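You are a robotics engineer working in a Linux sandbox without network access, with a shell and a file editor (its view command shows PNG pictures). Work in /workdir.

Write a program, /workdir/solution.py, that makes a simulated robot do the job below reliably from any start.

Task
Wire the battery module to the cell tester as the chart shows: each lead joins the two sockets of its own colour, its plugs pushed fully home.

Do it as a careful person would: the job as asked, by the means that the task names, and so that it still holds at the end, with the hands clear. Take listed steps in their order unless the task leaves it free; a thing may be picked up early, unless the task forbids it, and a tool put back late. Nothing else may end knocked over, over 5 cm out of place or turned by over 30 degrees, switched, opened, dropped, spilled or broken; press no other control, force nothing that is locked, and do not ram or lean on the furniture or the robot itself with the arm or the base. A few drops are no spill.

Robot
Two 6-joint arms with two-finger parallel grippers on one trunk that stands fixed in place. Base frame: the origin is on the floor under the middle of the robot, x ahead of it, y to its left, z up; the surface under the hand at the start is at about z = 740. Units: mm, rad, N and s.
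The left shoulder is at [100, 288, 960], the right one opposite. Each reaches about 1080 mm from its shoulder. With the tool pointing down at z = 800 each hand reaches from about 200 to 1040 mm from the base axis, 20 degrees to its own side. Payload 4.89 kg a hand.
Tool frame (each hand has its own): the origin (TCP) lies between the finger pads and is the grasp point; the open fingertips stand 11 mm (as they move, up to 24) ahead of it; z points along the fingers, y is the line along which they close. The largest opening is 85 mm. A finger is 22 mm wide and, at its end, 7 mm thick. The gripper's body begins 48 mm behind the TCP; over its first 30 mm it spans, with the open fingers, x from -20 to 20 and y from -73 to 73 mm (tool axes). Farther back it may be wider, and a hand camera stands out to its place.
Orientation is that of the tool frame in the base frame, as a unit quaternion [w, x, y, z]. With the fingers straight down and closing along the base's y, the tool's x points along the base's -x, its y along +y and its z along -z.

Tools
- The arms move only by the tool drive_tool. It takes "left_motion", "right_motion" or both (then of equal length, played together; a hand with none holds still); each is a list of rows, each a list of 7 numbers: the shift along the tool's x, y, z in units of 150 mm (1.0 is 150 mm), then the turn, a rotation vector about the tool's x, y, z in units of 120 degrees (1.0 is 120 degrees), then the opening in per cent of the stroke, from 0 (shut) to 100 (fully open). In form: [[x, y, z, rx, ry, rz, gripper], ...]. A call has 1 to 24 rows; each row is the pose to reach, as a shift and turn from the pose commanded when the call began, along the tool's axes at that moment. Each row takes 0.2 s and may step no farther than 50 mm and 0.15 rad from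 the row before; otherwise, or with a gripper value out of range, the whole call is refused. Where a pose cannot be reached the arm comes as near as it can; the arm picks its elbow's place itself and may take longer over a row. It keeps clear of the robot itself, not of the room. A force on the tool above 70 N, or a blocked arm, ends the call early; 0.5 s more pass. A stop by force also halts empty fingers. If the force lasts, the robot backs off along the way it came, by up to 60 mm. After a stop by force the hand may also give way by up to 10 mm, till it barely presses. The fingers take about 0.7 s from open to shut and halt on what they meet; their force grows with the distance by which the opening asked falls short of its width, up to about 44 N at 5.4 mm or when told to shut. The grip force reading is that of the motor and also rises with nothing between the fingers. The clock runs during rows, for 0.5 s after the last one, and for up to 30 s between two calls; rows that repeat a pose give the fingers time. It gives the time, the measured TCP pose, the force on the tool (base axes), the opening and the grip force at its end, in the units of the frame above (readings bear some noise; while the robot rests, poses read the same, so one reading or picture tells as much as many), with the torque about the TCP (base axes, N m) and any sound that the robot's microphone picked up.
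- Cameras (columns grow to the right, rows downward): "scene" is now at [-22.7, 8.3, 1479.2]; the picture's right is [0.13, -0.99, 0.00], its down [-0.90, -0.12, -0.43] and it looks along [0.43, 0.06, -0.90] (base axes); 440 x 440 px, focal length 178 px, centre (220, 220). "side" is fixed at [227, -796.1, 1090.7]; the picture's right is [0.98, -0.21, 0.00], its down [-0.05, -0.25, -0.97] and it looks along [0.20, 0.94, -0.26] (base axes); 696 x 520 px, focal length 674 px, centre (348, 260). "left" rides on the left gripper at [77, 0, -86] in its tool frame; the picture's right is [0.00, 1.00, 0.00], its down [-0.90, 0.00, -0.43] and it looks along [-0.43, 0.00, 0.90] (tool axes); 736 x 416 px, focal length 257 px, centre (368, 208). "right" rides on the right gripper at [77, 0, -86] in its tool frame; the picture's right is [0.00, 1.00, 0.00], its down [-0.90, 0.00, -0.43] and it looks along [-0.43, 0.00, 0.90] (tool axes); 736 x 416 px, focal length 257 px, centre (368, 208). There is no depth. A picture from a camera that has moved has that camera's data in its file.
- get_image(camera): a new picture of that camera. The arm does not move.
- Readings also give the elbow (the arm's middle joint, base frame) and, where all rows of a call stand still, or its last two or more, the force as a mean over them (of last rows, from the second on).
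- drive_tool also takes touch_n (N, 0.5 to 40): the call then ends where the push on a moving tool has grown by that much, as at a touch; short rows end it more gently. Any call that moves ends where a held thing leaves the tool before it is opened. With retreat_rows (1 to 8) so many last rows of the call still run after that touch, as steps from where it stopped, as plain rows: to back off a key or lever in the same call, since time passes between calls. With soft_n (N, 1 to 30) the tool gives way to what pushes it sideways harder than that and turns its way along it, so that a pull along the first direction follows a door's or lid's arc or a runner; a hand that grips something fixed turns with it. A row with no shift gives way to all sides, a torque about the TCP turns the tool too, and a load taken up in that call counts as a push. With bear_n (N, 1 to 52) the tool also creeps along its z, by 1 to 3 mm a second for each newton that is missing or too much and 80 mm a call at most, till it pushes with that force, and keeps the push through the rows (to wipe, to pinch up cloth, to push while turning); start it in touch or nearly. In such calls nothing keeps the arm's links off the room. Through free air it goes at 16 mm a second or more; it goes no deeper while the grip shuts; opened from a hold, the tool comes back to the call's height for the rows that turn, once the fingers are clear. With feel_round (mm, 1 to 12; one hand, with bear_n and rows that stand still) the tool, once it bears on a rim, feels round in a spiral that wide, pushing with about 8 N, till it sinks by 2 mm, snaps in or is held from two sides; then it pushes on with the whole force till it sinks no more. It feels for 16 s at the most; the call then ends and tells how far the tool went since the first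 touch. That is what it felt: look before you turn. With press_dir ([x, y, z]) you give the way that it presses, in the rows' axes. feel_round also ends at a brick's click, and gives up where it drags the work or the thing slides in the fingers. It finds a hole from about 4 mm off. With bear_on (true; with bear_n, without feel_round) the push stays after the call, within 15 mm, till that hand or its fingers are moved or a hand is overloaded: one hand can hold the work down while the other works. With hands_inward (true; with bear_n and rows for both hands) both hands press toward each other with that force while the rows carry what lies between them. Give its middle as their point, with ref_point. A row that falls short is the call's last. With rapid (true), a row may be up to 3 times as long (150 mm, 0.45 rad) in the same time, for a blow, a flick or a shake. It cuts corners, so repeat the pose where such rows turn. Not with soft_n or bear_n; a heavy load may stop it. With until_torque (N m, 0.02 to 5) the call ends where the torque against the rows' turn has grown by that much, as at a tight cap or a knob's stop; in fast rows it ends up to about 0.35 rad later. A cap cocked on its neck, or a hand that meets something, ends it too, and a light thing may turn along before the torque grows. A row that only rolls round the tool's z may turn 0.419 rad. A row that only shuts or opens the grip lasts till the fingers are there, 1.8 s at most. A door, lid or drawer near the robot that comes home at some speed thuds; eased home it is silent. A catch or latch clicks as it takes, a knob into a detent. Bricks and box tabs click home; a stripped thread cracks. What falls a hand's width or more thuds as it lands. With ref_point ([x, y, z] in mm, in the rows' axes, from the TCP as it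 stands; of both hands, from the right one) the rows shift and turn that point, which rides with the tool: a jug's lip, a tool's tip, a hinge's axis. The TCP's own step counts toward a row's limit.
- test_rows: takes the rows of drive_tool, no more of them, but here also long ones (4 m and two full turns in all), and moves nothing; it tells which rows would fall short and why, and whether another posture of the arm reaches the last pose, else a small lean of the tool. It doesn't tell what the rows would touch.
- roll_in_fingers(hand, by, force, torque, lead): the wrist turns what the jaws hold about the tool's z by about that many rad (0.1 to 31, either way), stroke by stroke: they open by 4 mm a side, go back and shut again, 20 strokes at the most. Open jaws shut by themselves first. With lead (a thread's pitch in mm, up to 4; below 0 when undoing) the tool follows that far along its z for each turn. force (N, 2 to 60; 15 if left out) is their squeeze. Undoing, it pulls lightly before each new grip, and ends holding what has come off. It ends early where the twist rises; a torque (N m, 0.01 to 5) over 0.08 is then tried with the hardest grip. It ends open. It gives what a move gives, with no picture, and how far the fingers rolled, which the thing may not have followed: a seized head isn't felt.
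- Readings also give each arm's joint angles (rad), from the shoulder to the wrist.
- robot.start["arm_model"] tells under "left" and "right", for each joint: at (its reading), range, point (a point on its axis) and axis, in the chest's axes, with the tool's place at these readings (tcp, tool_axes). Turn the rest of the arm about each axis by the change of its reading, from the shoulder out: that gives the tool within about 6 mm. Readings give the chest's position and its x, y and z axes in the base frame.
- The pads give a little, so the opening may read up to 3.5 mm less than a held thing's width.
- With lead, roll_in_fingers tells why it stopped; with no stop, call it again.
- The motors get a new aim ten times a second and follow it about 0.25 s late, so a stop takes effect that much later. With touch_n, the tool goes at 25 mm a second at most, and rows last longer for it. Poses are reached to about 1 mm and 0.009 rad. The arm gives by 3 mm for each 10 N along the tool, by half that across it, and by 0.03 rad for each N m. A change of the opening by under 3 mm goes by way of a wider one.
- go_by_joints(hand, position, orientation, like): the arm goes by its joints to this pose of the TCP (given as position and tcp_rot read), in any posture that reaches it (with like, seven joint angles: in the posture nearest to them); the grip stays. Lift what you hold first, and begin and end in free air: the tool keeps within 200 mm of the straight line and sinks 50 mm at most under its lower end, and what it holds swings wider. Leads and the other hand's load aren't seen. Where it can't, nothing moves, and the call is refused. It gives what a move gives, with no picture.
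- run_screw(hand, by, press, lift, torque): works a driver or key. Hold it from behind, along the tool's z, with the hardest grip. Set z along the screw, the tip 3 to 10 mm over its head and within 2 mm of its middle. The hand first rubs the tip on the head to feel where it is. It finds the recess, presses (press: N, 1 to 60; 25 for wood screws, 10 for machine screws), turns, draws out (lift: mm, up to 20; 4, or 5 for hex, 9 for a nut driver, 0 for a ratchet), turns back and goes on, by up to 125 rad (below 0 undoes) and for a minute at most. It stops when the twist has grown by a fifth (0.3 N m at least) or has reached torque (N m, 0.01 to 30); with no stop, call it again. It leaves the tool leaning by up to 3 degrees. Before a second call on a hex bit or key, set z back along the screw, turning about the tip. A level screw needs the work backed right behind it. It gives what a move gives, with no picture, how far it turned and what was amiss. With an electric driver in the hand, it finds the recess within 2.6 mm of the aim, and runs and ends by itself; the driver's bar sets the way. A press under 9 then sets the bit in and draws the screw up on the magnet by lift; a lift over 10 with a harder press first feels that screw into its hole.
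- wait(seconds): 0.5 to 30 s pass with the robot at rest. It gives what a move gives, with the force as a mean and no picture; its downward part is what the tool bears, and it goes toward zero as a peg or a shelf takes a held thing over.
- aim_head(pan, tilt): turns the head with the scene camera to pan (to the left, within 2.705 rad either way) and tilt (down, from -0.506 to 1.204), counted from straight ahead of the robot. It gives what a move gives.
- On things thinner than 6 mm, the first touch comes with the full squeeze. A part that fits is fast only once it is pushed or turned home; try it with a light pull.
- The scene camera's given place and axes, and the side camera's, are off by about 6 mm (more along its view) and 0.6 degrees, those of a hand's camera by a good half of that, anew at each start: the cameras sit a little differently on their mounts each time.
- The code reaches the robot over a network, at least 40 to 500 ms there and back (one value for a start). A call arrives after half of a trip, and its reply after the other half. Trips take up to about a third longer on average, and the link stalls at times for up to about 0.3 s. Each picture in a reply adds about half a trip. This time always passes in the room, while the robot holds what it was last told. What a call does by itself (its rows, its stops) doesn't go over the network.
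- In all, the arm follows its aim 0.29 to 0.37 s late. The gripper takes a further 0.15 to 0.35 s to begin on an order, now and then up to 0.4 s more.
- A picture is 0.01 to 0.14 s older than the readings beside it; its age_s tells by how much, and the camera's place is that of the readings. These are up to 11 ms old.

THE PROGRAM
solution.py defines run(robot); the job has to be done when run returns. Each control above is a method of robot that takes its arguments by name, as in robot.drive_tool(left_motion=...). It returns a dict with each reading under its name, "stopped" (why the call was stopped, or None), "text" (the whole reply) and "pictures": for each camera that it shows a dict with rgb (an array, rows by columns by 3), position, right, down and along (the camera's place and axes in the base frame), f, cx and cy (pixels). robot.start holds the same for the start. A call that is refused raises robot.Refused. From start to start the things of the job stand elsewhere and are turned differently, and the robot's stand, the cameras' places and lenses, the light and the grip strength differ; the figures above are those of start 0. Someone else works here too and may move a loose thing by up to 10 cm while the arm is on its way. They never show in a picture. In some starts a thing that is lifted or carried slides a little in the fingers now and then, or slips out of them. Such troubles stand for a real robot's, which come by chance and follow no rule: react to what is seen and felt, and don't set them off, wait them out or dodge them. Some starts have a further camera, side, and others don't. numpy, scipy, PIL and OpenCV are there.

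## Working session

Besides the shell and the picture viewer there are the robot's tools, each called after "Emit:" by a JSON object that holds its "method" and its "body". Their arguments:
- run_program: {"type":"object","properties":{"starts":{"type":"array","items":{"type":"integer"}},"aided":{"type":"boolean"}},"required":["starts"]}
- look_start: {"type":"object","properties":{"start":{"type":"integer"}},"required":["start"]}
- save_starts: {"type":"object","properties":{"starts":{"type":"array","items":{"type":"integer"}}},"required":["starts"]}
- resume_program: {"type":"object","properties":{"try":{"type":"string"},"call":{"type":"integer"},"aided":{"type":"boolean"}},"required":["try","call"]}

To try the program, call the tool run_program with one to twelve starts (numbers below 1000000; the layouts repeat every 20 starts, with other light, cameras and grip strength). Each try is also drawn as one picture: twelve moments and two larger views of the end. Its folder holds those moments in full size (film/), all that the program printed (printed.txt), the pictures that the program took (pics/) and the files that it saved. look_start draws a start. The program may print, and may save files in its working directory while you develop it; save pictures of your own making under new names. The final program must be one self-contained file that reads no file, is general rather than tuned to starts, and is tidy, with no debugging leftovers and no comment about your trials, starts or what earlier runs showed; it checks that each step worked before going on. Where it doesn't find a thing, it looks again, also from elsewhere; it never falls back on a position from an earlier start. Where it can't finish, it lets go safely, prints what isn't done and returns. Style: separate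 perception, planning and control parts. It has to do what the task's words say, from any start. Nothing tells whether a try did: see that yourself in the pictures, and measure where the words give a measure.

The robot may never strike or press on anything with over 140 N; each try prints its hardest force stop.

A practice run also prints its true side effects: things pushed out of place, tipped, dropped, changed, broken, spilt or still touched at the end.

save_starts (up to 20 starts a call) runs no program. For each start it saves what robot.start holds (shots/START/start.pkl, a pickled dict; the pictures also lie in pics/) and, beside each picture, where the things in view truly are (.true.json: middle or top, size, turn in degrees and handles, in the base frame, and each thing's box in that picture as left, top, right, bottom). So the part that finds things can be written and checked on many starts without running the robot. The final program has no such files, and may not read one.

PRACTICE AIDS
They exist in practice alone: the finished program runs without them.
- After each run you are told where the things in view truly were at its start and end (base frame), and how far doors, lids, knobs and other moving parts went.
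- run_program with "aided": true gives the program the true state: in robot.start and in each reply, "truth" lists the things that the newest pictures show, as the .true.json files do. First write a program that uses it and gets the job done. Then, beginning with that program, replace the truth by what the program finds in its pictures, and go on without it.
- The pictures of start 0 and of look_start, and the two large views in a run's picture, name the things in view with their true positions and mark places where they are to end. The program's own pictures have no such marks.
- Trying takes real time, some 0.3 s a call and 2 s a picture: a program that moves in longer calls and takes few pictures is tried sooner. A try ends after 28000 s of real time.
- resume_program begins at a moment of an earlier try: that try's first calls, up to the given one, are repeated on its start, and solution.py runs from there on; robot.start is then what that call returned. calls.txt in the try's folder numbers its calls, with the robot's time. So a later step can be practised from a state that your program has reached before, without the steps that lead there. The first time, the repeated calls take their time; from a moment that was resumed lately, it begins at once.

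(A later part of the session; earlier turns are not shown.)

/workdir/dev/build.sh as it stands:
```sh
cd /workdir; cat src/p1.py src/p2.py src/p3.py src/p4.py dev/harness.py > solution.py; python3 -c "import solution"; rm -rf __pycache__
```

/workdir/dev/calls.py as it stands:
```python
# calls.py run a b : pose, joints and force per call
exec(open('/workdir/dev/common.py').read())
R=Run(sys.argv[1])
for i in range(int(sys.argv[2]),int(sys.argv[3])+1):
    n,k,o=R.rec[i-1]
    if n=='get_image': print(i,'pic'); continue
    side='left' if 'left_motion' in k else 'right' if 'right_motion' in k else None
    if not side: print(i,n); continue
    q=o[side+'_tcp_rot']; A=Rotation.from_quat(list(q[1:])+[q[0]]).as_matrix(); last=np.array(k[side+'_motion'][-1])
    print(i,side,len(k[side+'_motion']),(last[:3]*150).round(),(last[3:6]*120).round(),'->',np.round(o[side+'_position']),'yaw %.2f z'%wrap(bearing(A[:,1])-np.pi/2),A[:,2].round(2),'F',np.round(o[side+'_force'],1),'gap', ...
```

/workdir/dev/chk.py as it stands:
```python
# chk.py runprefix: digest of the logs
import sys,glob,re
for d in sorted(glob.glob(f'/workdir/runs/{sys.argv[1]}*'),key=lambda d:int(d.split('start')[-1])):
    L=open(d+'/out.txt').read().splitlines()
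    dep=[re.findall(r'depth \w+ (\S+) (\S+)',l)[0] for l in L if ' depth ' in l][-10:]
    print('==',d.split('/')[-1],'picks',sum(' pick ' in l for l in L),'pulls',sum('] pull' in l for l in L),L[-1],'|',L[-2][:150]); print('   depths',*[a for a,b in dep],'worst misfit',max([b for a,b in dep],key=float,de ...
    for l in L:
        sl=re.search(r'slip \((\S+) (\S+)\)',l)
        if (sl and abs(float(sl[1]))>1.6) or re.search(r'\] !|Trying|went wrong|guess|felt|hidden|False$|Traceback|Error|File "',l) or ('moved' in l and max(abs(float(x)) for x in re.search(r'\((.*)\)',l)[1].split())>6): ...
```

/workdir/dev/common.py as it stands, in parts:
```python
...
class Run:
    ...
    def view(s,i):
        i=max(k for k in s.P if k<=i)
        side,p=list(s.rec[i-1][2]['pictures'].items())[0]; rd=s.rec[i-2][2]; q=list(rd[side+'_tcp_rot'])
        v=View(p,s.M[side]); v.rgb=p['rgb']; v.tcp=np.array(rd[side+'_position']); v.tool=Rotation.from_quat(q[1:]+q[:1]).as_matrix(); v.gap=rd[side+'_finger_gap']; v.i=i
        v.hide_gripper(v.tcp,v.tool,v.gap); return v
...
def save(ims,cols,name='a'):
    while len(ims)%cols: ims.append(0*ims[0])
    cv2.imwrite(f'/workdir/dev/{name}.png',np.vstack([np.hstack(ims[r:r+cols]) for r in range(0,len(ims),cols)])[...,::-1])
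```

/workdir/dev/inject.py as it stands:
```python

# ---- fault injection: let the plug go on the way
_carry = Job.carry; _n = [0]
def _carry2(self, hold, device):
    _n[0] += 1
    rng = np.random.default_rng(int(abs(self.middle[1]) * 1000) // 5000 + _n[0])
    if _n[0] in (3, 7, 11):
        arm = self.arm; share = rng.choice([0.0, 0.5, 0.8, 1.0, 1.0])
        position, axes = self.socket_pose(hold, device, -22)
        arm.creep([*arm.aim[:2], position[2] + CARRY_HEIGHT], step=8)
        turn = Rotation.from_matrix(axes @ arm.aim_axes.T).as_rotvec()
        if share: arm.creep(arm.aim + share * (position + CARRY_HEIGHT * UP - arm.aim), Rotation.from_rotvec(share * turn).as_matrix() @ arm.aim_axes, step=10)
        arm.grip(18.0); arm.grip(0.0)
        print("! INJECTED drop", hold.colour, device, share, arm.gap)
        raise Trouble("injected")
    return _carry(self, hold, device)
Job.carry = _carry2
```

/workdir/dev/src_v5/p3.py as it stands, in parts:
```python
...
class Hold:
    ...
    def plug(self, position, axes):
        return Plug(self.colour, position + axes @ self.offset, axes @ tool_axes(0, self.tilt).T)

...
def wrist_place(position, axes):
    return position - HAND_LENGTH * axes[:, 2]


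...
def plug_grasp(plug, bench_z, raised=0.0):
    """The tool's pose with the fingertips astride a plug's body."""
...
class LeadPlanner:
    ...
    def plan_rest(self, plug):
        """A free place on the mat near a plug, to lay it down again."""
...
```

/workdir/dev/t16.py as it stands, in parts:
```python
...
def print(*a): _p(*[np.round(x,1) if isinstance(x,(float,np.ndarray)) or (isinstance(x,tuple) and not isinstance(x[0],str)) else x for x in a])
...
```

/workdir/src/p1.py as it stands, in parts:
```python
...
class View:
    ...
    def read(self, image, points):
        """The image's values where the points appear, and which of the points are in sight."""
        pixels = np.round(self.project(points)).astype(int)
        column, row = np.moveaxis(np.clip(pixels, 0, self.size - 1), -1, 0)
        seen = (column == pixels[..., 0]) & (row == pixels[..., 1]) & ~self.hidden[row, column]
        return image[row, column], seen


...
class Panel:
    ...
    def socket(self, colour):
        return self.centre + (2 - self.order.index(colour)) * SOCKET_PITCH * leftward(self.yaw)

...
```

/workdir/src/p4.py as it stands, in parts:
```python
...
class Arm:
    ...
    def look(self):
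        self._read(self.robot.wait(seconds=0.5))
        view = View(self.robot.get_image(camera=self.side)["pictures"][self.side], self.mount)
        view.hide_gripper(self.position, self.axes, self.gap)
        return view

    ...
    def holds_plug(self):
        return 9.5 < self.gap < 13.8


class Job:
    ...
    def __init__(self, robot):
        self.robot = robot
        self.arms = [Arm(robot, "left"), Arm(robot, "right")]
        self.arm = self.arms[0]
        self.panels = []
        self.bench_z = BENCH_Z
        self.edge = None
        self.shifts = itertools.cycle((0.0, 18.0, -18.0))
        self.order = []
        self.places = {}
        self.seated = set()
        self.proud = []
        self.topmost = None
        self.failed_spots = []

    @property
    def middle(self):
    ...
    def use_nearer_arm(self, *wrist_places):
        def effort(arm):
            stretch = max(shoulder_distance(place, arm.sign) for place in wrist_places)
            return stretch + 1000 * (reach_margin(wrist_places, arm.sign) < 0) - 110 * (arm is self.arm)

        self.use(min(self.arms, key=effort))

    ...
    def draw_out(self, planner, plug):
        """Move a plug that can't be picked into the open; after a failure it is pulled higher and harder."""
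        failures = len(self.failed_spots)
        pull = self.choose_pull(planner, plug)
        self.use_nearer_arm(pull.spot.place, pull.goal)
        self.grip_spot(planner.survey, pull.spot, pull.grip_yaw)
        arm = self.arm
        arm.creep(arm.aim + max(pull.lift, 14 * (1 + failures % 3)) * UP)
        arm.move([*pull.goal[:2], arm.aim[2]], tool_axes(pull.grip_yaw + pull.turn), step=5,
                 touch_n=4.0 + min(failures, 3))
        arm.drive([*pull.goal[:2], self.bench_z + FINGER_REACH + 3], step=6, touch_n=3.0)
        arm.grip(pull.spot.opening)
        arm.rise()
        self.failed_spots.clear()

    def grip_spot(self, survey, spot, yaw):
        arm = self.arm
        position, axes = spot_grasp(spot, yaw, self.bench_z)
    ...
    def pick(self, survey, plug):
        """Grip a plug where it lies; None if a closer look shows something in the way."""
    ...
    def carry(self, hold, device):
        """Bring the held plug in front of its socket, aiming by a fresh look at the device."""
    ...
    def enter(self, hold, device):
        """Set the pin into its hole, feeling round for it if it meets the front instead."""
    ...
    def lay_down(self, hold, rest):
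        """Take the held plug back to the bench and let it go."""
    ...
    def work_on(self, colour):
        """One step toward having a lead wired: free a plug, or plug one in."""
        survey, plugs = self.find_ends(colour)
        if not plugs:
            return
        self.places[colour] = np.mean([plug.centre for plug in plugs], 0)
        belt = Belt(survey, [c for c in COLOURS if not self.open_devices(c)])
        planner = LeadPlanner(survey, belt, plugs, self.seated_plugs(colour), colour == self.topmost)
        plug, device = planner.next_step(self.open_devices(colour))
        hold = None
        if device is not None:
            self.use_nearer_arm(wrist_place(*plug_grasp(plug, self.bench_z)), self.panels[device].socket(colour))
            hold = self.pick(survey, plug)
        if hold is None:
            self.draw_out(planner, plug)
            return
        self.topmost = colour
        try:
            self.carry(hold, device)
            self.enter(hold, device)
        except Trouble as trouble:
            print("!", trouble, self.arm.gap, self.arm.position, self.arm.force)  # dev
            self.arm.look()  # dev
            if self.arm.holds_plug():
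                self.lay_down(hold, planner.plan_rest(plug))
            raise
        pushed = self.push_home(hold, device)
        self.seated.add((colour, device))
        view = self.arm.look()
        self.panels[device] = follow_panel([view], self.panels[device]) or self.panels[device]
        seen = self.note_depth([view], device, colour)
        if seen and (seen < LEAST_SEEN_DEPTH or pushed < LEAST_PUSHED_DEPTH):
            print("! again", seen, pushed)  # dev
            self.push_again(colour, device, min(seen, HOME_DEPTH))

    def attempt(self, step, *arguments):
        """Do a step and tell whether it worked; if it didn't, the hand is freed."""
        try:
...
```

Emit:
{"method": "resume_program", "body": {"try": "013_start1015", "call": 838}}

```text
start 1015: the program ran to its end; ended at 1485 s after 20 calls; force stops 0; side effects: none; picture: runs/016_start1015/film.png
truly, at the start (base frame, mm): black test lead middle [264.0, 208.0, 741.0]; black plug middle [382.0, 265.0, 746.0], turned -90.0 degrees; black plug middle [380.0, 152.0, 746.0], turned -89.0 degrees; blue test lead middle [349.0, 163.0, 742.0]; blue plug middle [467.0, 217.0, 746.0], turned -91.0 degrees; blue plug middle [465.0, 105.0, 746.0], turned -91.0 degrees; red test lead middle [298.0, 16.0, 743.0]; red plug middle [416.0, 74.0, 746.0], turned -91.0 degrees; red plug middle [415.0, -38.0, 746.0], turned -91.0 degrees; green test lead middle [298.0, -39.0, 742.0]; green plug middle [419.0, 9.0, 746.0], turned -93.0 degrees; green plug middle [411.0, -103.0, 746.0], turned -95.0 degrees; yellow test lead middle [349.0, -203.0, 742.0]; yellow plug middle [464.0, -142.0, 746.0], turned -87.0 degrees; yellow plug middle [469.0, -253.0, 746.0], turned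 -87.0 degrees; cell tester middle [601.0, -126.0, 797.0], turned -93.0 degrees
truly, at the end (base frame, mm): black test lead middle [424.0, 78.0, 764.0]; black plug middle [511.0, 210.0, 785.0], turned -88.0 degrees; black plug middle [535.0, -43.0, 785.0], turned -93.0 degrees; blue test lead middle [309.0, 111.0, 743.0]; blue plug middle [368.0, 197.0, 746.0], turned -75.0 degrees; blue plug middle [467.0, 105.0, 746.0], turned -83.0 degrees; red test lead middle [270.0, -1.0, 741.0]; red plug middle [417.0, 74.0, 746.0], turned -83.0 degrees; red plug middle [345.0, -96.0, 746.0], turned -91.0 degrees; green test lead middle [436.0, -19.0, 760.0]; green plug middle [514.0, 130.0, 785.0], turned -87.0 degrees; green plug middle [530.0, -163.0, 785.0], turned -93.0 degrees; yellow test lead middle [433.0, -56.0, 766.0]; yellow plug middle [515.0, 90.0, 785.0], turned -87.0 degrees; yellow plug middle [528.0, -203.0, 785.0], turned -93.0 degrees; green t-shirt middle [381.0, -563.0, 762.0]
```

```bash
cd /workdir && cat runs/016_start1015/out.txt | cut -c1-200
```

```text
[11] hooked (408 10.1 828) (1.4 1.7 -1.7)
[16] free
[20] - (311 -42.0 828) (-.30 -.40 .20) 20 
[20] - (311 -43.0 851) (-.20 -.60 -.30) 20 
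[20] - (311 -43.0 906) (.40 .20 -.10) 20 
[20] - (483 12.0 904) (-.20 .40 .80) 20 
[20] - (485 9.0 830) (.50 .10 -.30) 20 
[20] - (487 9.0 766) (.30 -.40 .00) 20 
[20] - (406 10.0 767) (2.7 .70 .40) 20 stopped in row 18 (r
[20] - (420 10.0 828) (-.40 .40 -1.1) 20 
[20] - (408 10.0 829) (2.8 1.3 -1.8) 20 stopped in row 5 (ri
[20] - (409 11.0 837) (4.8 2.7 -3.0) 20 stopped in row 3 (ri
[20] - (406 9.0 830) (4.0 2.0 -1.0) 20 
[20] - (432 25.0 829) (-.70 .00 -.50) 20 
[20] - (432 24.0 849) (.60 -.10 .10) 20 
[20] - (431 24.0 903) (1.1 -.30 -.20) 20 
[20] - (432 25.0 949) (-.50 -.30 -.20) 20 
[20] - (384 -539 1043) (-.50 -.60 -.40) 85 
[20] real 45 cpu 0
```

```bash
cd /workdir && sh dev/build.sh && cat dev/inject.py >> solution.py && python3 -c "import solution" && rm -rf __pycache__
```

```text
(no output)
```

Emit:
{"method": "run_program", "body": {"starts": [3000,3001,3002,3003,3008,3010,3011,3014,3019,3015]}}

```text
start 3000: the program ran to its end; ended at 1146 s after 698 calls; force stops 0; side effects: none; picture: runs/017_start3000/film.png
truly, at the start (base frame, mm): black test lead middle [333.0, 257.0, 743.0]; black plug middle [449.0, 312.0, 746.0], turned -89.0 degrees; black plug middle [451.0, 200.0, 746.0], turned -92.0 degrees; blue test lead middle [344.0, 196.0, 742.0]; blue plug middle [462.0, 253.0, 746.0], turned -90.0 degrees; blue plug middle [462.0, 141.0, 746.0], turned -90.0 degrees; red test lead middle [358.0, 57.0, 742.0]; red plug middle [475.0, 113.0, 746.0], turned -90.0 degrees; red plug middle [475.0, 1.0, 746.0], turned -90.0 degrees; green test lead middle [308.0, 9.0, 743.0]; green plug middle [433.0, 46.0, 746.0], turned -99.0 degrees; green plug middle [415.0, -65.0, 746.0], turned -99.0 degrees; yellow test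 lead middle [403.0, -271.0, 742.0]; yellow plug middle [504.0, -188.0, 746.0], turned -76.0 degrees; yellow plug middle [531.0, -297.0, 746.0], turned -76.0 degrees; cell tester middle [618.0, -68.0, 797.0], turned -90.0 degrees
truly, at the end (base frame, mm): black test lead middle [434.0, 120.0, 760.0]; black plug middle [519.0, 253.0, 785.0], turned -83.0 degrees; black plug middle [546.0, 12.0, 785.0], turned -90.0 degrees; blue test lead middle [445.0, 70.0, 764.0]; blue plug middle [524.0, 213.0, 785.0], turned -83.0 degrees; blue plug middle [546.0, -68.0, 785.0], turned -90.0 degrees; red test lead middle [429.0, 32.0, 763.0]; red plug middle [539.0, 94.0, 785.0], turned -83.0 degrees; red plug middle [547.0, -28.0, 785.0], turned -90.0 degrees; green test lead middle [448.0, 27.0, 761.0]; green plug middle [529.0, 174.0, 785.0], turned -83.0 degrees; green plug middle [547.0, -108.0, 785.0], turned -90.0 degrees; yellow test lead middle [448.0, -11.0, 764.0]; yellow plug middle [534.0, 134.0, 785.0], turned -83.0 degrees; yellow plug middle [546.0, -148.0, 785.0], turned -90.0 degrees; green t-shirt middle [381.0, -513.0, 762.0]

start 3001: the program ran to its end; ended at 958 s after 683 calls; force stops 0; side effects: none; picture: runs/017_start3001/film.png
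truly, at the start (base frame, mm): black test lead middle [387.0, 161.0, 742.0]; black plug middle [515.0, 157.0, 746.0], turned -116.0 degrees; black plug middle [466.0, 56.0, 746.0], turned -116.0 degrees; blue test lead middle [392.0, 40.0, 743.0]; blue plug middle [501.0, 117.0, 746.0], turned -82.0 degrees; blue plug middle [515.0, 3.0, 746.0], turned -80.0 degrees; red test lead middle [408.0, -96.0, 742.0]; red plug middle [525.0, -37.0, 746.0], turned -90.0 degrees; red plug middle [525.0, -149.0, 746.0], turned -90.0 degrees; green test lead middle [401.0, -156.0, 743.0]; green plug middle [512.0, -87.0, 746.0], turned -83.0 degrees; green plug middle [524.0, -198.0, 746.0], turned -84.0 degrees; yellow test lead middle [343.0, -396.0, 742.0]; yellow plug middle [450.0, -322.0, 746.0], turned -81.0 degrees; yellow plug middle [468.0, -433.0, 746.0], turned -81.0 degrees; battery module middle [663.0, 39.0, 780.0], turned -92.0 degrees
truly, at the end (base frame, mm): black test lead middle [492.0, -1.0, 760.0]; black plug middle [595.0, 122.0, 785.0], turned -92.0 degrees; black plug middle [582.0, -134.0, 785.0], turned -94.0 degrees; blue test lead middle [501.0, -66.0, 762.0]; blue plug middle [594.0, 82.0, 785.0], turned -92.0 degrees; blue plug middle [577.0, -214.0, 785.0], turned -94.0 degrees; red test lead middle [471.0, -103.0, 763.0]; red plug middle [590.0, -38.0, 785.0], turned -92.0 degrees; red plug middle [579.0, -174.0, 785.0], turned -93.0 degrees; green test lead middle [500.0, -102.0, 760.0]; green plug middle [593.0, 42.0, 785.0], turned -92.0 degrees; green plug middle [574.0, -254.0, 785.0], turned -94.0 degrees; yellow test lead middle [495.0, -141.0, 766.0]; yellow plug middle [591.0, 2.0, 785.0], turned -92.0 degrees; yellow plug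 middle [572.0, -294.0, 785.0], turned -94.0 degrees; green t-shirt middle [431.0, -663.0, 762.0]

start 3002: the program ran to its end; ended at 1152 s after 707 calls; force stops 0; side effects: none; picture: runs/017_start3002/film.png
truly, at the start (base frame, mm): black test lead middle [401.0, 357.0, 742.0]; black plug middle [529.0, 380.0, 746.0], turned -105.0 degrees; black plug middle [500.0, 272.0, 746.0], turned -105.0 degrees; blue test lead middle [479.0, 163.0, 743.0]; blue plug middle [591.0, 230.0, 746.0], turned -85.0 degrees; blue plug middle [602.0, 119.0, 746.0], turned -85.0 degrees; red test lead middle [473.0, 105.0, 742.0]; red plug middle [590.0, 163.0, 746.0], turned -89.0 degrees; red plug middle [591.0, 51.0, 746.0], turned -89.0 degrees; green test lead middle [480.0, -34.0, 743.0]; green plug middle [599.0, 20.0, 746.0], turned -91.0 degrees; green plug middle [596.0, -92.0, 746.0], turned -91.0 degrees; yellow test lead middle [369.0, -53.0, 742.0]; yellow plug middle [501.0, -59.0, 746.0], turned -117.0 degrees; yellow plug middle [445.0, -156.0, 746.0], turned -118.0 degrees; output socket middle [651.0, 539.0, 762.0], turned -90.0 degrees
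truly, at the end (base frame, mm): black test lead middle [546.0, 186.0, 761.0]; black plug middle [647.0, 312.0, 785.0], turned -90.0 degrees; black plug middle [640.0, 58.0, 785.0], turned -90.0 degrees; blue test lead middle [559.0, 126.0, 760.0]; blue plug middle [647.0, 272.0, 785.0], turned -89.0 degrees; blue plug middle [639.0, -22.0, 785.0], turned -90.0 degrees; red test lead middle [531.0, 82.0, 763.0]; red plug middle [647.0, 152.0, 785.0], turned -90.0 degrees; red plug middle [640.0, 18.0, 785.0], turned -90.0 degrees; green test lead middle [558.0, 86.0, 762.0]; green plug middle [647.0, 232.0, 785.0], turned -89.0 degrees; green plug middle [639.0, -62.0, 785.0], turned -90.0 degrees; yellow test lead middle [562.0, 46.0, 765.0]; yellow plug middle [647.0, 192.0, 785.0], turned -90.0 degrees; yellow plug middle [639.0, -102.0, 785.0], turned -90.0 degrees; green t-shirt middle [481.0, -463.0, 762.0]

start 3003: the program ran to its end; ended at 1505 s after 1015 calls; force stops 0; side effects: none; picture: runs/017_start3003/film.png
truly, at the start (base frame, mm): black test lead middle [367.0, 220.0, 742.0]; black plug middle [493.0, 253.0, 746.0], turned -101.0 degrees; black plug middle [472.0, 143.0, 746.0], turned -101.0 degrees; blue test lead middle [338.0, 156.0, 743.0]; blue plug middle [459.0, 207.0, 746.0], turned -92.0 degrees; blue plug middle [452.0, 95.0, 746.0], turned -92.0 degrees; red test lead middle [328.0, 15.0, 742.0]; red plug middle [449.0, 63.0, 746.0], turned -94.0 degrees; red plug middle [442.0, -49.0, 746.0], turned -94.0 degrees; green test lead middle [358.0, -139.0, 743.0]; green plug middle [475.0, -80.0, 746.0], turned -90.0 degrees; green plug middle [476.0, -192.0, 746.0], turned -90.0 degrees; yellow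 test lead middle [361.0, -162.0, 742.0]; yellow plug middle [483.0, -112.0, 746.0], turned -92.0 degrees; yellow plug middle [476.0, -224.0, 746.0], turned -94.0 degrees; cell tester middle [604.0, -126.0, 797.0], turned -89.0 degrees
truly, at the end (base frame, mm): black test lead middle [443.0, 86.0, 761.0]; black plug middle [547.0, 212.0, 785.0], turned -90.0 degrees; black plug middle [531.0, -47.0, 785.0], turned -89.0 degrees; blue test lead middle [457.0, 21.0, 765.0]; blue plug middle [547.0, 172.0, 785.0], turned -90.0 degrees; blue plug middle [532.0, -127.0, 785.0], turned -89.0 degrees; red test lead middle [427.0, -19.0, 762.0]; red plug middle [547.0, 52.0, 785.0], turned -90.0 degrees; red plug middle [532.0, -87.0, 785.0], turned -89.0 degrees; green test lead middle [457.0, -17.0, 767.0]; green plug middle [547.0, 132.0, 785.0], turned -90.0 degrees; green plug middle [533.0, -167.0, 785.0], turned -89.0 degrees; yellow test lead middle [463.0, -53.0, 773.0]; yellow plug middle [547.0, 92.0, 785.0], turned -90.0 degrees; yellow plug middle [534.0, -207.0, 785.0], turned 101.0 degrees; green t-shirt middle [381.0, -563.0, 762.0]

start 3008: the program ran to its end; ended at 1211 s after 783 calls; force stops 0; side effects: none; picture: runs/017_start3008/film.png
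truly, at the start (base frame, mm): black test lead middle [327.0, 250.0, 742.0]; black plug middle [455.0, 276.0, 746.0], turned -104.0 degrees; black plug middle [428.0, 168.0, 746.0], turned -104.0 degrees; blue test lead middle [328.0, 22.0, 745.0]; blue plug middle [429.0, 117.0, 746.0], turned -72.0 degrees; blue plug middle [447.0, 5.0, 746.0], turned -65.0 degrees; red test lead middle [336.0, 13.0, 743.0]; red plug middle [466.0, 62.0, 746.0], turned -94.0 degrees; red plug middle [440.0, -50.0, 746.0], turned -92.0 degrees; green test lead middle [359.0, -130.0, 742.0]; green plug middle [480.0, -81.0, 746.0], turned -94.0 degrees; green plug middle [473.0, -193.0, 746.0], turned -94.0 degrees; yellow test lead middle [396.0, -321.0, 742.0]; yellow plug middle [491.0, -232.0, 746.0], turned -72.0 degrees; yellow plug middle [525.0, -339.0, 746.0], turned -72.0 degrees; cell tester middle [618.0, -118.0, 797.0], turned -90.0 degrees
truly, at the end (base frame, mm): black test lead middle [438.0, 76.0, 761.0]; black plug middle [525.0, 208.0, 785.0], turned -88.0 degrees; black plug middle [547.0, -37.0, 785.0], turned -90.0 degrees; blue test lead middle [448.0, 20.0, 760.0]; blue plug middle [526.0, 168.0, 785.0], turned -87.0 degrees; blue plug middle [547.0, -117.0, 785.0], turned -90.0 degrees; red test lead middle [427.0, -25.0, 763.0]; red plug middle [531.0, 48.0, 785.0], turned -88.0 degrees; red plug middle [547.0, -77.0, 785.0], turned -90.0 degrees; green test lead middle [449.0, -17.0, 763.0]; green plug middle [528.0, 128.0, 785.0], turned -88.0 degrees; green plug middle [547.0, -157.0, 785.0], turned -91.0 degrees; yellow test lead middle [448.0, -57.0, 764.0]; yellow plug middle [529.0, 88.0, 785.0], turned -87.0 degrees; yellow plug middle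 [546.0, -197.0, 785.0], turned -90.0 degrees; green t-shirt middle [381.0, -563.0, 762.0]

start 3010: the program ran to its end; ended at 1478 s after 859 calls; force stops 0; side effects: none; picture: runs/017_start3010/film.png
truly, at the start (base frame, mm): black test lead middle [367.0, 350.0, 742.0]; black plug middle [497.0, 368.0, 746.0], turned -108.0 degrees; black plug middle [461.0, 262.0, 746.0], turned -108.0 degrees; blue test lead middle [349.0, 74.0, 743.0]; blue plug middle [466.0, 130.0, 746.0], turned -89.0 degrees; blue plug middle [467.0, 18.0, 746.0], turned -89.0 degrees; red test lead middle [319.0, 18.0, 742.0]; red plug middle [442.0, 62.0, 746.0], turned -96.0 degrees; red plug middle [430.0, -49.0, 746.0], turned -96.0 degrees; green test lead middle [358.0, -136.0, 742.0]; green plug middle [475.0, -80.0, 746.0], turned -90.0 degrees; green plug middle [475.0, -192.0, 746.0], turned -90.0 degrees; yellow test lead middle [270.0, -301.0, 742.0]; yellow plug middle [371.0, -219.0, 746.0], turned -77.0 degrees; yellow plug middle [397.0, -328.0, 746.0], turned -77.0 degrees; cell tester middle [616.0, -122.0, 797.0], turned -91.0 degrees
truly, at the end (base frame, mm): black test lead middle [449.0, 85.0, 761.0]; black plug middle [547.0, 212.0, 785.0], turned -90.0 degrees; black plug middle [547.0, -41.0, 785.0], turned -91.0 degrees; blue test lead middle [461.0, 29.0, 761.0]; blue plug middle [547.0, 172.0, 785.0], turned -90.0 degrees; blue plug middle [545.0, -121.0, 785.0], turned -91.0 degrees; red test lead middle [433.0, -15.0, 763.0]; red plug middle [548.0, 52.0, 785.0], turned -90.0 degrees; red plug middle [546.0, -81.0, 785.0], turned -91.0 degrees; green test lead middle [462.0, -17.0, 762.0]; green plug middle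 [547.0, 132.0, 785.0], turned -90.0 degrees; green plug middle [544.0, -161.0, 785.0], turned -91.0 degrees; yellow test lead middle [459.0, -54.0, 764.0]; yellow plug middle [547.0, 92.0, 785.0], turned -90.0 degrees; yellow plug middle [543.0, -200.0, 785.0], turned -92.0 degrees; green t-shirt middle [381.0, -563.0, 762.0]

start 3011: the program ran to its end; ended at 1140 s after 734 calls; force stops 0; side effects: none; picture: runs/017_start3011/film.png
truly, at the start (base frame, mm): black test lead middle [382.0, 116.0, 742.0]; black plug middle [493.0, 184.0, 746.0], turned -84.0 degrees; black plug middle [504.0, 72.0, 746.0], turned -84.0 degrees; blue test lead middle [438.0, -67.0, 743.0]; blue plug middle [544.0, 9.0, 746.0], turned -80.0 degrees; blue plug middle [564.0, -101.0, 746.0], turned -79.0 degrees; red test lead middle [479.0, -108.0, 742.0]; red plug middle [587.0, -34.0, 746.0], turned -81.0 degrees; red plug middle [604.0, -145.0, 746.0], turned -81.0 degrees; green test lead middle [440.0, -230.0, 742.0]; green plug middle [561.0, -181.0, 746.0], turned -93.0 degrees; green plug middle [554.0, -293.0, 746.0], turned -93.0 degrees; yellow test lead middle [487.0, -302.0, 743.0]; yellow plug middle [601.0, -240.0, 746.0], turned -87.0 degrees; yellow plug middle [607.0, -352.0, 746.0], turned -87.0 degrees; battery module middle [706.0, 28.0, 780.0], turned -90.0 degrees
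truly, at the end (base frame, mm): black test lead middle [542.0, -17.0, 761.0]; black plug middle [636.0, 107.0, 785.0], turned -89.0 degrees; black plug middle [647.0, -138.0, 785.0], turned -90.0 degrees; blue test lead middle [555.0, -81.0, 761.0]; blue plug middle [636.0, 67.0, 785.0], turned -89.0 degrees; blue plug middle [647.0, -218.0, 785.0], turned -90.0 degrees; red test lead middle [530.0, -125.0, 762.0]; red plug middle [636.0, -52.0, 785.0], turned -90.0 degrees; red plug middle [647.0, -178.0, 785.0], turned -90.0 degrees; green test lead middle [552.0, -117.0, 763.0]; green plug middle [636.0, 27.0, 785.0], turned -90.0 degrees; green plug middle [647.0, -258.0, 785.0], turned -90.0 degrees; yellow test lead middle [553.0, -158.0, 761.0]; yellow plug middle [636.0, -13.0, 785.0], turned -89.0 degrees; yellow plug middle [646.0, -298.0, 785.0], turned -90.0 degrees; green t-shirt middle [481.0, -663.0, 762.0]

start 3014: the program ran to its end; ended at 1105 s after 693 calls; force stops 0; side effects: none; picture: runs/017_start3014/film.png
truly, at the start (base frame, mm): black test lead middle [364.0, 320.0, 742.0]; black plug middle [487.0, 362.0, 746.0], turned -97.0 degrees; black plug middle [474.0, 251.0, 746.0], turned -97.0 degrees; blue test lead middle [332.0, 153.0, 742.0]; blue plug middle [452.0, 206.0, 746.0], turned -92.0 degrees; blue plug middle [448.0, 94.0, 746.0], turned -92.0 degrees; red test lead middle [358.0, 7.0, 742.0]; red plug middle [475.0, 63.0, 746.0], turned -90.0 degrees; red plug middle [475.0, -49.0, 746.0], turned -90.0 degrees; green test lead middle [304.0, -165.0, 742.0]; green plug middle [401.0, -79.0, 746.0], turned -74.0 degrees; green plug middle [432.0, -187.0, 746.0], turned -74.0 degrees;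 yellow test lead middle [398.0, -358.0, 742.0]; yellow plug middle [458.0, -242.0, 746.0], turned -53.0 degrees; yellow plug middle [525.0, -331.0, 746.0], turned -53.0 degrees; cell tester middle [618.0, -118.0, 797.0], turned -90.0 degrees
truly, at the end (base frame, mm): black test lead middle [432.0, 74.0, 762.0]; black plug middle [518.0, 204.0, 785.0], turned -81.0 degrees; black plug middle [547.0, -37.0, 785.0], turned -90.0 degrees; blue test lead middle [445.0, 18.0, 762.0]; blue plug middle [524.0, 164.0, 785.0], turned -81.0 degrees; blue plug middle [547.0, -117.0, 785.0], turned -91.0 degrees; red test lead middle [431.0, -25.0, 764.0]; red plug middle [543.0, 46.0, 785.0], turned -82.0 degrees; red plug middle [547.0, -78.0, 785.0], turned -90.0 degrees; green test lead middle [448.0, -21.0, 760.0]; green plug middle [531.0, 125.0, 785.0], turned -81.0 degrees; green plug middle [547.0, -157.0, 785.0], turned -90.0 degrees; yellow test lead middle [451.0, -57.0, 765.0]; yellow plug middle [537.0, 85.0, 785.0], turned -81.0 degrees; yellow plug middle [547.0, -197.0, 785.0], turned -91.0 degrees; green t-shirt middle [381.0, -563.0, 762.0]

start 3019: the program ran to its end; ended at 1129 s after 720 calls; force stops 0; side effects: none; picture: runs/017_start3019/film.png
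truly, at the start (base frame, mm): black test lead middle [334.0, 96.0, 743.0]; black plug middle [439.0, 169.0, 746.0], turned -83.0 degrees; black plug middle [461.0, 61.0, 746.0], turned -82.0 degrees; blue test lead middle [361.0, 90.0, 742.0]; blue plug middle [488.0, 122.0, 746.0], turned -102.0 degrees; blue plug middle [465.0, 13.0, 746.0], turned -95.0 degrees; red test lead middle [353.0, -71.0, 742.0]; red plug middle [474.0, -24.0, 746.0], turned -94.0 degrees; red plug middle [466.0, -135.0, 746.0], turned -94.0 degrees; green test lead middle [358.0, -215.0, 742.0]; green plug middle [481.0, -173.0, 746.0], turned -96.0 degrees; green plug middle [468.0, -284.0, 746.0], turned -96.0 degrees; yellow test lead middle [328.0, -310.0, 743.0]; yellow plug middle [418.0, -219.0, 746.0], turned -72.0 degrees; yellow plug middle [458.0, -324.0, 746.0], turned -70.0 degrees; battery module middle [599.0, 32.0, 780.0], turned -89.0 degrees
truly, at the end (base frame, mm): black test lead middle [431.0, -15.0, 761.0]; black plug middle [526.0, 111.0, 785.0], turned -89.0 degrees; black plug middle [532.0, -142.0, 785.0], turned -93.0 degrees; blue test lead middle [439.0, -75.0, 766.0]; blue plug middle [527.0, 71.0, 785.0], turned -89.0 degrees; blue plug middle [528.0, -222.0, 785.0], turned -93.0 degrees; red test lead middle [415.0, -113.0, 763.0]; red plug middle [529.0, -49.0, 785.0], turned -89.0 degrees; red plug middle [530.0, -182.0, 785.0], turned -93.0 degrees; green test lead middle [439.0, -114.0, 763.0]; green plug middle [527.0, 31.0, 785.0], turned -89.0 degrees; green plug middle [525.0, -261.0, 785.0], turned -93.0 degrees; yellow test lead middle [439.0, -153.0, 761.0]; yellow plug middle [528.0, -9.0, 785.0], turned -89.0 degrees; yellow plug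 middle [523.0, -301.0, 785.0], turned -93.0 degrees; thumb nut middle [473.0, 485.0, 753.0], turned 90.0 degrees

start 3015: the program ran to its end; ended at 1179 s after 783 calls; force stops 0; side effects: none; picture: runs/017_start3015/film.png
truly, at the start (base frame, mm): black test lead middle [264.0, 208.0, 741.0]; black plug middle [382.0, 265.0, 746.0], turned -90.0 degrees; black plug middle [380.0, 152.0, 746.0], turned -89.0 degrees; blue test lead middle [349.0, 163.0, 742.0]; blue plug middle [467.0, 217.0, 746.0], turned -91.0 degrees; blue plug middle [465.0, 105.0, 746.0], turned -91.0 degrees; red test lead middle [298.0, 16.0, 743.0]; red plug middle [416.0, 74.0, 746.0], turned -91.0 degrees; red plug middle [415.0, -38.0, 746.0], turned -91.0 degrees; green test lead middle [298.0, -39.0, 742.0]; green plug middle [419.0, 9.0, 746.0], turned -93.0 degrees; green plug middle [411.0, -103.0, 746.0], turned -95.0 degrees; yellow test lead middle [349.0, -203.0, 742.0]; yellow plug middle [464.0, -142.0, 746.0], turned -87.0 degrees; yellow plug middle [469.0, -253.0, 746.0], turned -87.0 degrees; cell tester middle [601.0, -126.0, 797.0], turned -93.0 degrees
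truly, at the end (base frame, mm): black test lead middle [427.0, 83.0, 760.0]; black plug middle [513.0, 212.0, 785.0], turned -89.0 degrees; black plug middle [535.0, -41.0, 785.0], turned -94.0 degrees; blue test lead middle [435.0, 24.0, 762.0]; blue plug middle [514.0, 172.0, 785.0], turned -89.0 degrees; blue plug middle [530.0, -121.0, 785.0], turned -94.0 degrees; red test lead middle [412.0, -19.0, 761.0]; red plug middle [517.0, 52.0, 785.0], turned -89.0 degrees; red plug middle [533.0, -81.0, 785.0], turned -94.0 degrees; green test lead middle [432.0, -15.0, 770.0]; green plug middle [515.0, 132.0, 785.0], turned -89.0 degrees; green plug middle [527.0, -161.0, 785.0], turned -94.0 degrees; yellow test lead middle [433.0, -56.0, 763.0]; yellow plug middle [516.0, 92.0, 785.0], turned -89.0 degrees; yellow plug middle [525.0, -201.0, 785.0], turned -94.0 degrees; green t-shirt middle [381.0, -563.0, 762.0]
```

```bash
cd /workdir && python3 dev/chk.py 017 | grep -v "] pull\|injected\|guess" | cut -c1-150
```

```text
== 017_start3000 picks 15 pulls 10 [698] real 1925 cpu 66 | [698] All five leads are wired.
   depths 20.2 17.1 18.1 18.0 18.0 19.6 16.0 17.9 18.1 18.2 worst misfit .06
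   [159] ! INJECTED drop black 1 .00 .10
   [328] ! INJECTED drop blue 0 1.0 .10
   [373] pick blue (421 74.7) 1.0 .13 free (.39 .14 -.09) -.25 .11 False
   [485]   slip (-2.0 -.63) .02
   [566] ! INJECTED drop red 0 .50 .00
   [584] pick red (423 67.9) -.22 .04 free (.07 -.02 .02) .29 .05 False
== 017_start3001 picks 14 pulls 10 [683] real 1741 cpu 66 | [683] All five leads are wired.
   depths 19.2 17.7 17.2 17.5 17.8 19.2 17.0 17.3 17.8 18.0 worst misfit .05
   [179] ! INJECTED drop blue 1 1.0 .00
   [332] ! INJECTED drop black 0 .50 .00
   [412]   slip (2.3 -.63) .01
   [558] ! INJECTED drop red 1 1.0 .00
== 017_start3002 picks 15 pulls 14 [707] real 1966 cpu 68 | [707] All five leads are wired.
   depths 19.3 17.3 17.1 17.8 18.2 19.0 17.2 17.3 18.2 17.8 worst misfit .04
   [186] ! INJECTED drop green 0 .50 .00
   [338] ! INJECTED drop yellow 1 1.0 .00
   [385] pick yellow (522 97.9) -1.0 .04 free (.04 -.09 -.00) -.02 .04 False
   [603] ! INJECTED drop red 0 1.0 .00
   [656] pick red (603 145) .03 .03 free (-.72 .20 .08) -.12 .05 False
== 017_start3003 picks 22 pulls 46 [1015] real 2636 cpu 107 | [1015] All five leads are wired.
   depths 19.4 17.3 17.2 17.3 18.0 19.6 16.7 17.4 18.2 17.9 worst misfit .05
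   [190] ! INJECTED drop blue 1 1.0 .00
   [235] pick blue (422 29.1) -.66 .03 free (.43 -.35 .12) .21 .04 False
   [399] ! INJECTED drop yellow 1 1.0 .00
   [416] A step went wrong: there is no free place to grip the lead
   [456] pick yellow (462 -22.3) -1.2 .03 free (.04 .39 .05) -.13 .04 False
   [491] A step went wrong: the fingers didn't close on the plug alone
   [510] A step went wrong: the fingers didn't close on the plug alone
   [529] A step went wrong: the fingers didn't close on the plug alone
   [548] A step went wrong: the fingers didn't close on the plug alone
   [567] A step went wrong: the fingers didn't close on the plug alone
   [821] ! INJECTED drop red 0 .00 .00
   [892] A step went wrong: there is no free place to grip the lead
   [915] A step went wrong: stopped in row 5 (left hand): the force on the tool changed by as much as was asked; the commanded pose now lies on the ro
== 017_start3008 picks 16 pulls 20 [783] real 2129 cpu 81 | [783] All five leads are wired.
   depths 18.9 17.7 17.4 17.5 18.0 18.8 17.0 17.4 18.2 17.7 worst misfit .04
   [187] ! INJECTED drop green 0 1.0 .00
   [231] pick green (404 92.2) -.03 .03 free (-1.7 .21 -.28) .17 .04 False
   [340] ! INJECTED drop black 0 1.0 .00
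   [454] A step went wrong: stopped in row 4 (right hand): the force on the tool changed by as much as was asked; the commanded pose now lies on the r
   [681] ! INJECTED drop red 0 1.0 .20
   [731] pick red (488 45.1) -.09 .04 free (-.71 -.11 .19) -.27 .05 False
== 017_start3010 picks 22 pulls 16 [859] real 2409 cpu 84 | [859] All five leads are wired.
   depths 20.5 17.5 18.1 18.0 18.5 18.2 17.0 17.3 17.7 17.9 worst misfit .06
   [184] ! INJECTED drop green 0 1.0 .00
   [260] pick green (428 104) -.22 .04 free (.12 -.04 .03) .21 .04 False
   [364] ! INJECTED drop yellow 1 1.0 .10
   [390] A step went wrong: stopped in row 21 (right hand): the force on the tool changed by as much as was asked; the commanded pose now lies on the 
   [406] pick yellow (472 -99.5) -.78 .03 free (.10 -.06 -.02) -.13 .04 False
   [619] ! INJECTED drop red 1 1.0 .00
   [637] pick red (504 -77.5) .28 .04 free (-.20 -.16 .07) -.30 .04 False
   [639] A step went wrong: the fingers met something on the way down
   [654] pick red (503 -77.5) .27 .04 free (-.05 .12 .00) -.31 .04 False
   [656] A step went wrong: the fingers met something on the way down
   [671] pick red (504 -77.5) .27 .04 free (.22 -.15 -.06) -.31 .04 False
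   [673] A step went wrong: the fingers met something on the way down
   [688] pick red (504 -77.4) .27 .04 free (-.21 -.13 .08) -.31 .05 False
   [690] A step went wrong: the fingers met something on the way down
   [726] pick red (505 -78.0) .28 .04 free (-.61 -.28 .21) -.30 .04 False
   [728] A step went wrong: the fingers met something on the way down
   [743] pick red (504 -78.2) .28 .03 free (-.04 -.16 .03) -.31 .04 False
== 017_start3011 picks 15 pulls 9 [734] real 1991 cpu 68 | [734] All five leads are wired.
   depths 19.7 17.7 17.7 18.0 17.7 18.9 16.8 17.4 17.7 18.1 worst misfit .05
   [188] ! INJECTED drop yellow 0 .50 .10
   [249]   slip (2.0 1.3) .02
   [322] A step went wrong: the fingers missed the lead
   [347] A step went wrong: the fingers missed the lead
   [428] ! INJECTED drop green 1 .80 .00
   [527]   slip (2.4 -.45) .01
   [605] ! INJECTED drop red 1 1.0 .00
== 017_start3014 picks 15 pulls 9 [693] real 2034 cpu 64 | [693] All five leads are wired.
   depths 19.7 17.5 17.5 17.6 17.8 18.3 17.4 16.9 17.7 17.9 worst misfit .06
   [187] ! INJECTED drop blue 1 1.0 .00
   [345] ! INJECTED drop yellow 1 1.0 .00
   [582] ! INJECTED drop red 0 1.0 .10
   [634] pick red (494 34.8) -.12 .03 free (-.54 .20 .12) -.21 .04 False
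   [650]   felt (15.4 1.6 .93) (-1.9 -.40 1.1)
== 017_start3015 picks 15 pulls 18 [783] real 2061 cpu 82 | [783] All five leads are wired.
   depths 18.9 18.2 17.3 18.0 17.6 18.2 16.7 17.1 17.8 17.7 worst misfit .05
   [235] ! INJECTED drop blue 1 1.0 .10
   [390] ! INJECTED drop yellow 1 1.0 .00
   [641] ! INJECTED drop green 0 1.0 .00
== 017_start3019 picks 15 pulls 8 [720] real 1974 cpu 66 | [720] All five leads are wired.
   depths 18.6 17.8 17.0 17.4 17.6 18.6 17.3 17.0 17.4 17.8 worst misfit .05
   [181] ! INJECTED drop green 0 1.0 .00
   [292] pick green (365 -31.8) 1.1 .03 free (.35 .08 -.03) -.12 .04 False
   [310] ! again 16.9 17.3
   [378] ! INJECTED drop black 0 1.0 .00
   [618] ! INJECTED drop red 0 .00 .00
```

```bash
cd /workdir && sed -n '/^\[48[0-9]\]/,/^\[53[0-9]\]/p' runs/017_start3003/out.txt | cut -c1-150 | head -12; grep -n "yellow" runs/017_start3003/out.txt | sed -n '18,40p' | cut -c1-130; python3 dev/calls.py 017_start3010 637 640; python3 dev/calls.py 017_start3010 743 747; python3 - <<'EOF'
exec(open('/workdir/dev/common.py').read())
ims=[]
for r,i in (('017_start3003',489),('017_start3010',637)):
    v=Run(r).view(i); print(v.i); im=v.rgb[::-1,::-1]; ims.append(cv2.resize(im[40:340,218:518],None,fx=2,fy=2,interpolation=cv2.INTER_CUBIC))
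save(ims,2)
EOF
```

```text
[484] ends yellow (379 -59.6 746 -1.5 -.04 .05)
[488] pick yellow (379 -60.2) -1.5 .06 free (-.25 .66 .00) -.00 .04 True
[491]   grip 16.8 (.41 -.81 -.02)
[491] A step went wrong: the fingers didn't close on the plug alone
[503] ends yellow (380 -58.5 746 -1.4 -.03 .04)
[507] pick yellow (380 -60.2) -1.4 .06 free (-.27 .96 .00) -.00 .04 True
[510]   grip 16.9 (-.64 -.44 -.52)
[510] A step went wrong: the fingers didn't close on the plug alone
[522] ends yellow (379 -59.2 746 -1.4 -.05 .05)
[526] pick yellow (379 -60.1) -1.4 .05 free (-.30 .84 .00) -.00 .06 True
[529]   grip 16.7 (-.25 -.18 .68)
[529] A step went wrong: the fingers didn't close on the plug alone
107:[507] pick yellow (380 -60.2) -1.4 .06 free (-.27 .96 .00) -.00 .04 True
110:[522] ends yellow (379 -59.2 746 -1.4 -.05 .05)
111:[526] pick yellow (379 -60.1) -1.4 .05 free (-.30 .84 .00) -.00 .06 True
114:[541] ends yellow (379 -59.2 747 -1.4 -.03 .05)
115:[545] pick yellow (380 -60.2) -1.4 .05 free (-.32 .86 .00) -.00 .06 True
118:[560] ends yellow (380 -59.0 746 -1.4 -.08 .05)
119:[564] pick yellow (380 -59.9) -1.4 .06 free (-.14 .80 .00) -.00 .06 True
185:[868]   depth yellow 17.7 .03
190:[879]   depth yellow 40.3 .87
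192:[889] ends yellow (385 -63.9 747 -1.5 -.00 .05)
202:[901] ends yellow (385 -63.8 747 -1.5 -.02 .05)
213:[927] ends yellow (393 -60.8 749 -1.5 .00 .05)
219:[954] ends yellow (337 60.6 746 -1.5 .03 .04)
220:[960] pick yellow (336 61.1) -1.5 .03 free (.51 -.37 .00) -.00 .05 True
226:[980]   depth yellow 18.0 .03
230:[992]   depth yellow 17.3 .03
235:[1003]   depth yellow 18.2 .03
637 pic
638 left 4 [-5.  0. 52.] [-0. -0.  0.] -> [505. -78. 787.] yaw 0.28 z [-0.09 -0.03 -1.  ] F [-0.2  0.3  0.6] gap 19.9 J [0.61 0.68 0.   1.6  2.22 1.5  0.89] 
639 left 5 [-1.  0. 16.] [-0. -0.  0.] -> [506. -78. 777.] yaw 0.27 z [-0.09 -0.02 -1.  ] F [ 0.1 -0.5  0.7] gap 19.9 J [0.61 0.7  0.   1.6  2.24 1.5  0.88] stopped in row 5 (left hand): 
640 left 10 [  7.   0. -73.] [0. 0. 0.] -> [505. -77. 851.] yaw 0.27 z [-0.09 -0.03 -1.  ] F [0.1 0.6 0.2] gap 19.9 J [0.61 0.59 0.   1.56 2.09 1.5  0.88] 
743 pic
744 right 2 [  1.   0. -10.] [0. 0. 0.] -> [506. -77. 850.] yaw 0.29 z [-0.08 -0.02 -1.  ] F [ 0.3 -0.3 -0.7] gap 19.9 J [0.41 0.4  0.   1.87 2.18 1.56 0.12] 
745 right 2 [  5.   0. -55.] [0. 0. 0.] -> [506. -78. 906.] yaw 0.29 z [-0.08 -0.02 -1.  ] F [ 0.2 -0.5 -0.5] gap 19.9 J [0.41 0.32 0.   1.81 2.05 1.56 0.12] 
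746 right 3 [92. -5.  8.] [ 0. -5. -9.] -> [ 419. -109.  905.] yaw 0.44 z [-0.  0. -1.] F [-0.8 -0.6  1.1] gap 14.9 J [ 0.43  0.1   0.    2.12  2.22  1.57 -0.01] 
747 right 4 [ 0.  0. 65.] [ 0.  0. -0.] -> [ 418. -109.  839.] yaw 0.44 z [ 0. -0. -1.] F [0.1 0.3 0.4] gap 14.9 J [ 0.43  0.23  0.    2.19  2.41  1.57 -0.01] 
488
637
```

View /workdir/dev/a.png

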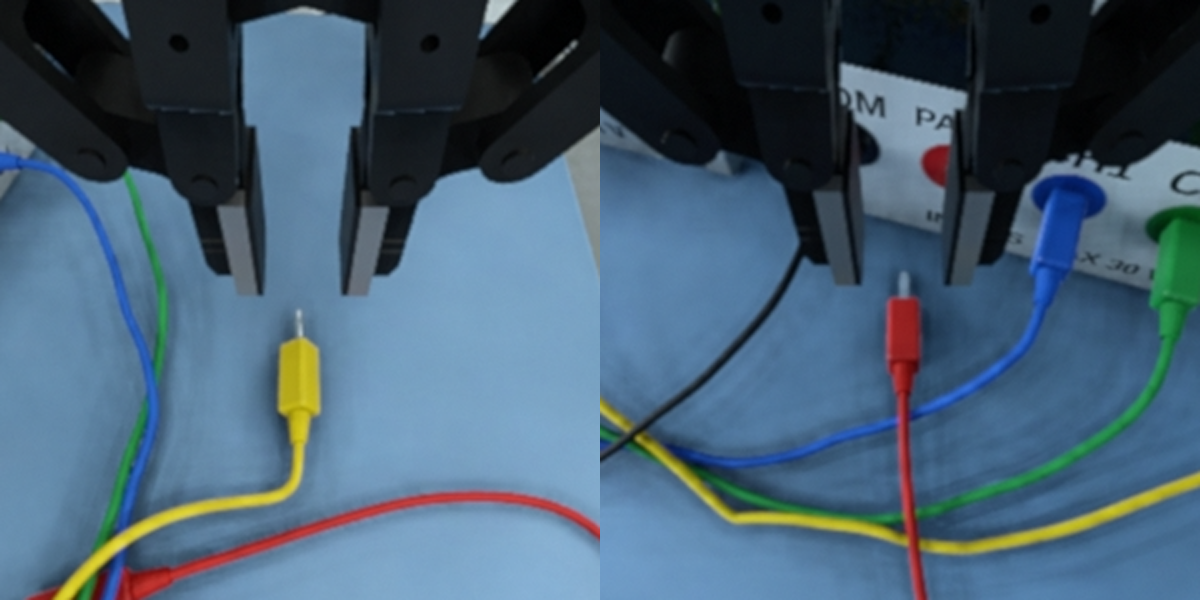

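```bash
cd /workdir && python3 - <<'EOF'
def sub(f,a,b,n=1):
    s=open(f).read(); assert s.count(a)==n,(f,a,s.count(a)); open(f,'w').write(s.replace(a,b))
p4='src/p4.py'
sub(p4,'''        self.failed_spots = []
''','''        self.failed_spots = []
        self.tried_places = []
''')
sub(p4,'''        hold = None
        if device is not None:
            self.use_nearer_arm(wrist_place(*plug_grasp(plug, self.bench_z)), self.panels[device].socket(colour))
            hold = self.pick(survey, plug)
        if hold is None:
            self.draw_out(planner, plug)
            return
        self.topmost = colour
        try:
            self.carry(hold, device)
            self.enter(hold, device)
        except Trouble as trouble:
            print("!", trouble, self.arm.gap, self.arm.position, self.arm.force)  # dev
            self.arm.look()  # dev
            if self.arm.holds_plug():
                self.lay_down(hold, planner.plan_rest(plug))
            raise
''','''        hold = None
        if device is not None and not self.keeps_failing(plug):
            self.use_nearer_arm(wrist_place(*plug_grasp(plug, self.bench_z)), self.panels[device].socket(colour))
            hold = self.pick(survey, plug)
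        if hold is None:
            self.draw_out(planner, plug)
            return
        self.topmost = colour
        try:
            self.carry(hold, device)
            self.enter(hold, device)
        except Trouble:
            print("!", self.arm.gap, self.arm.position, self.arm.force)  # dev
            self.arm.look()  # dev
            if self.arm.holds_plug():
                self.lay_down(hold, planner.plan_rest(plug))
            raise
        self.seat(hold, device)

    def keeps_failing(self, plug):
        """Count a try at a plug's place; every third one should move the plug instead of picking it."""
        self.tried_places.append(plug.centre)
        return sum(np.linalg.norm(plug.centre - place) < 10 for place in self.tried_places) % 3 == 0

    def seat(self, hold, device):
        """Push an entered plug home and look at it; push once more if it may stand out."""
        colour = hold.colour
''')
sub(p4,'''        self.failed_spots.clear()
        outcomes = []
''','''        self.failed_spots.clear()
        self.tried_places.clear()
        outcomes = []
''')
EOF
sh dev/build.sh; python3 - <<'EOF'
exec(open('/workdir/dev/common.py').read())
R=Run('017_start3000')
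import glob
print([f for f in sorted(glob.glob('/workdir/runs/017_start3000/film/*'))][-4:])
im=cv2.imread('/workdir/start0/pics/000_side.png'); print(im.shape)
im2=cv2.imread('/workdir/start0/pics/000_right.png')
v=R.view(8); 
save([v.rgb[::-1,::-1].copy(), im2[::-1,::-1,::-1].copy()],2)
EOF
```

```text
['/workdir/runs/017_start3000/film/08_685s.png', '/workdir/runs/017_start3000/film/09_846s.png', '/workdir/runs/017_start3000/film/10_993s.png', '/workdir/runs/017_start3000/film/11_1146s.png']
(520, 696, 3)
```

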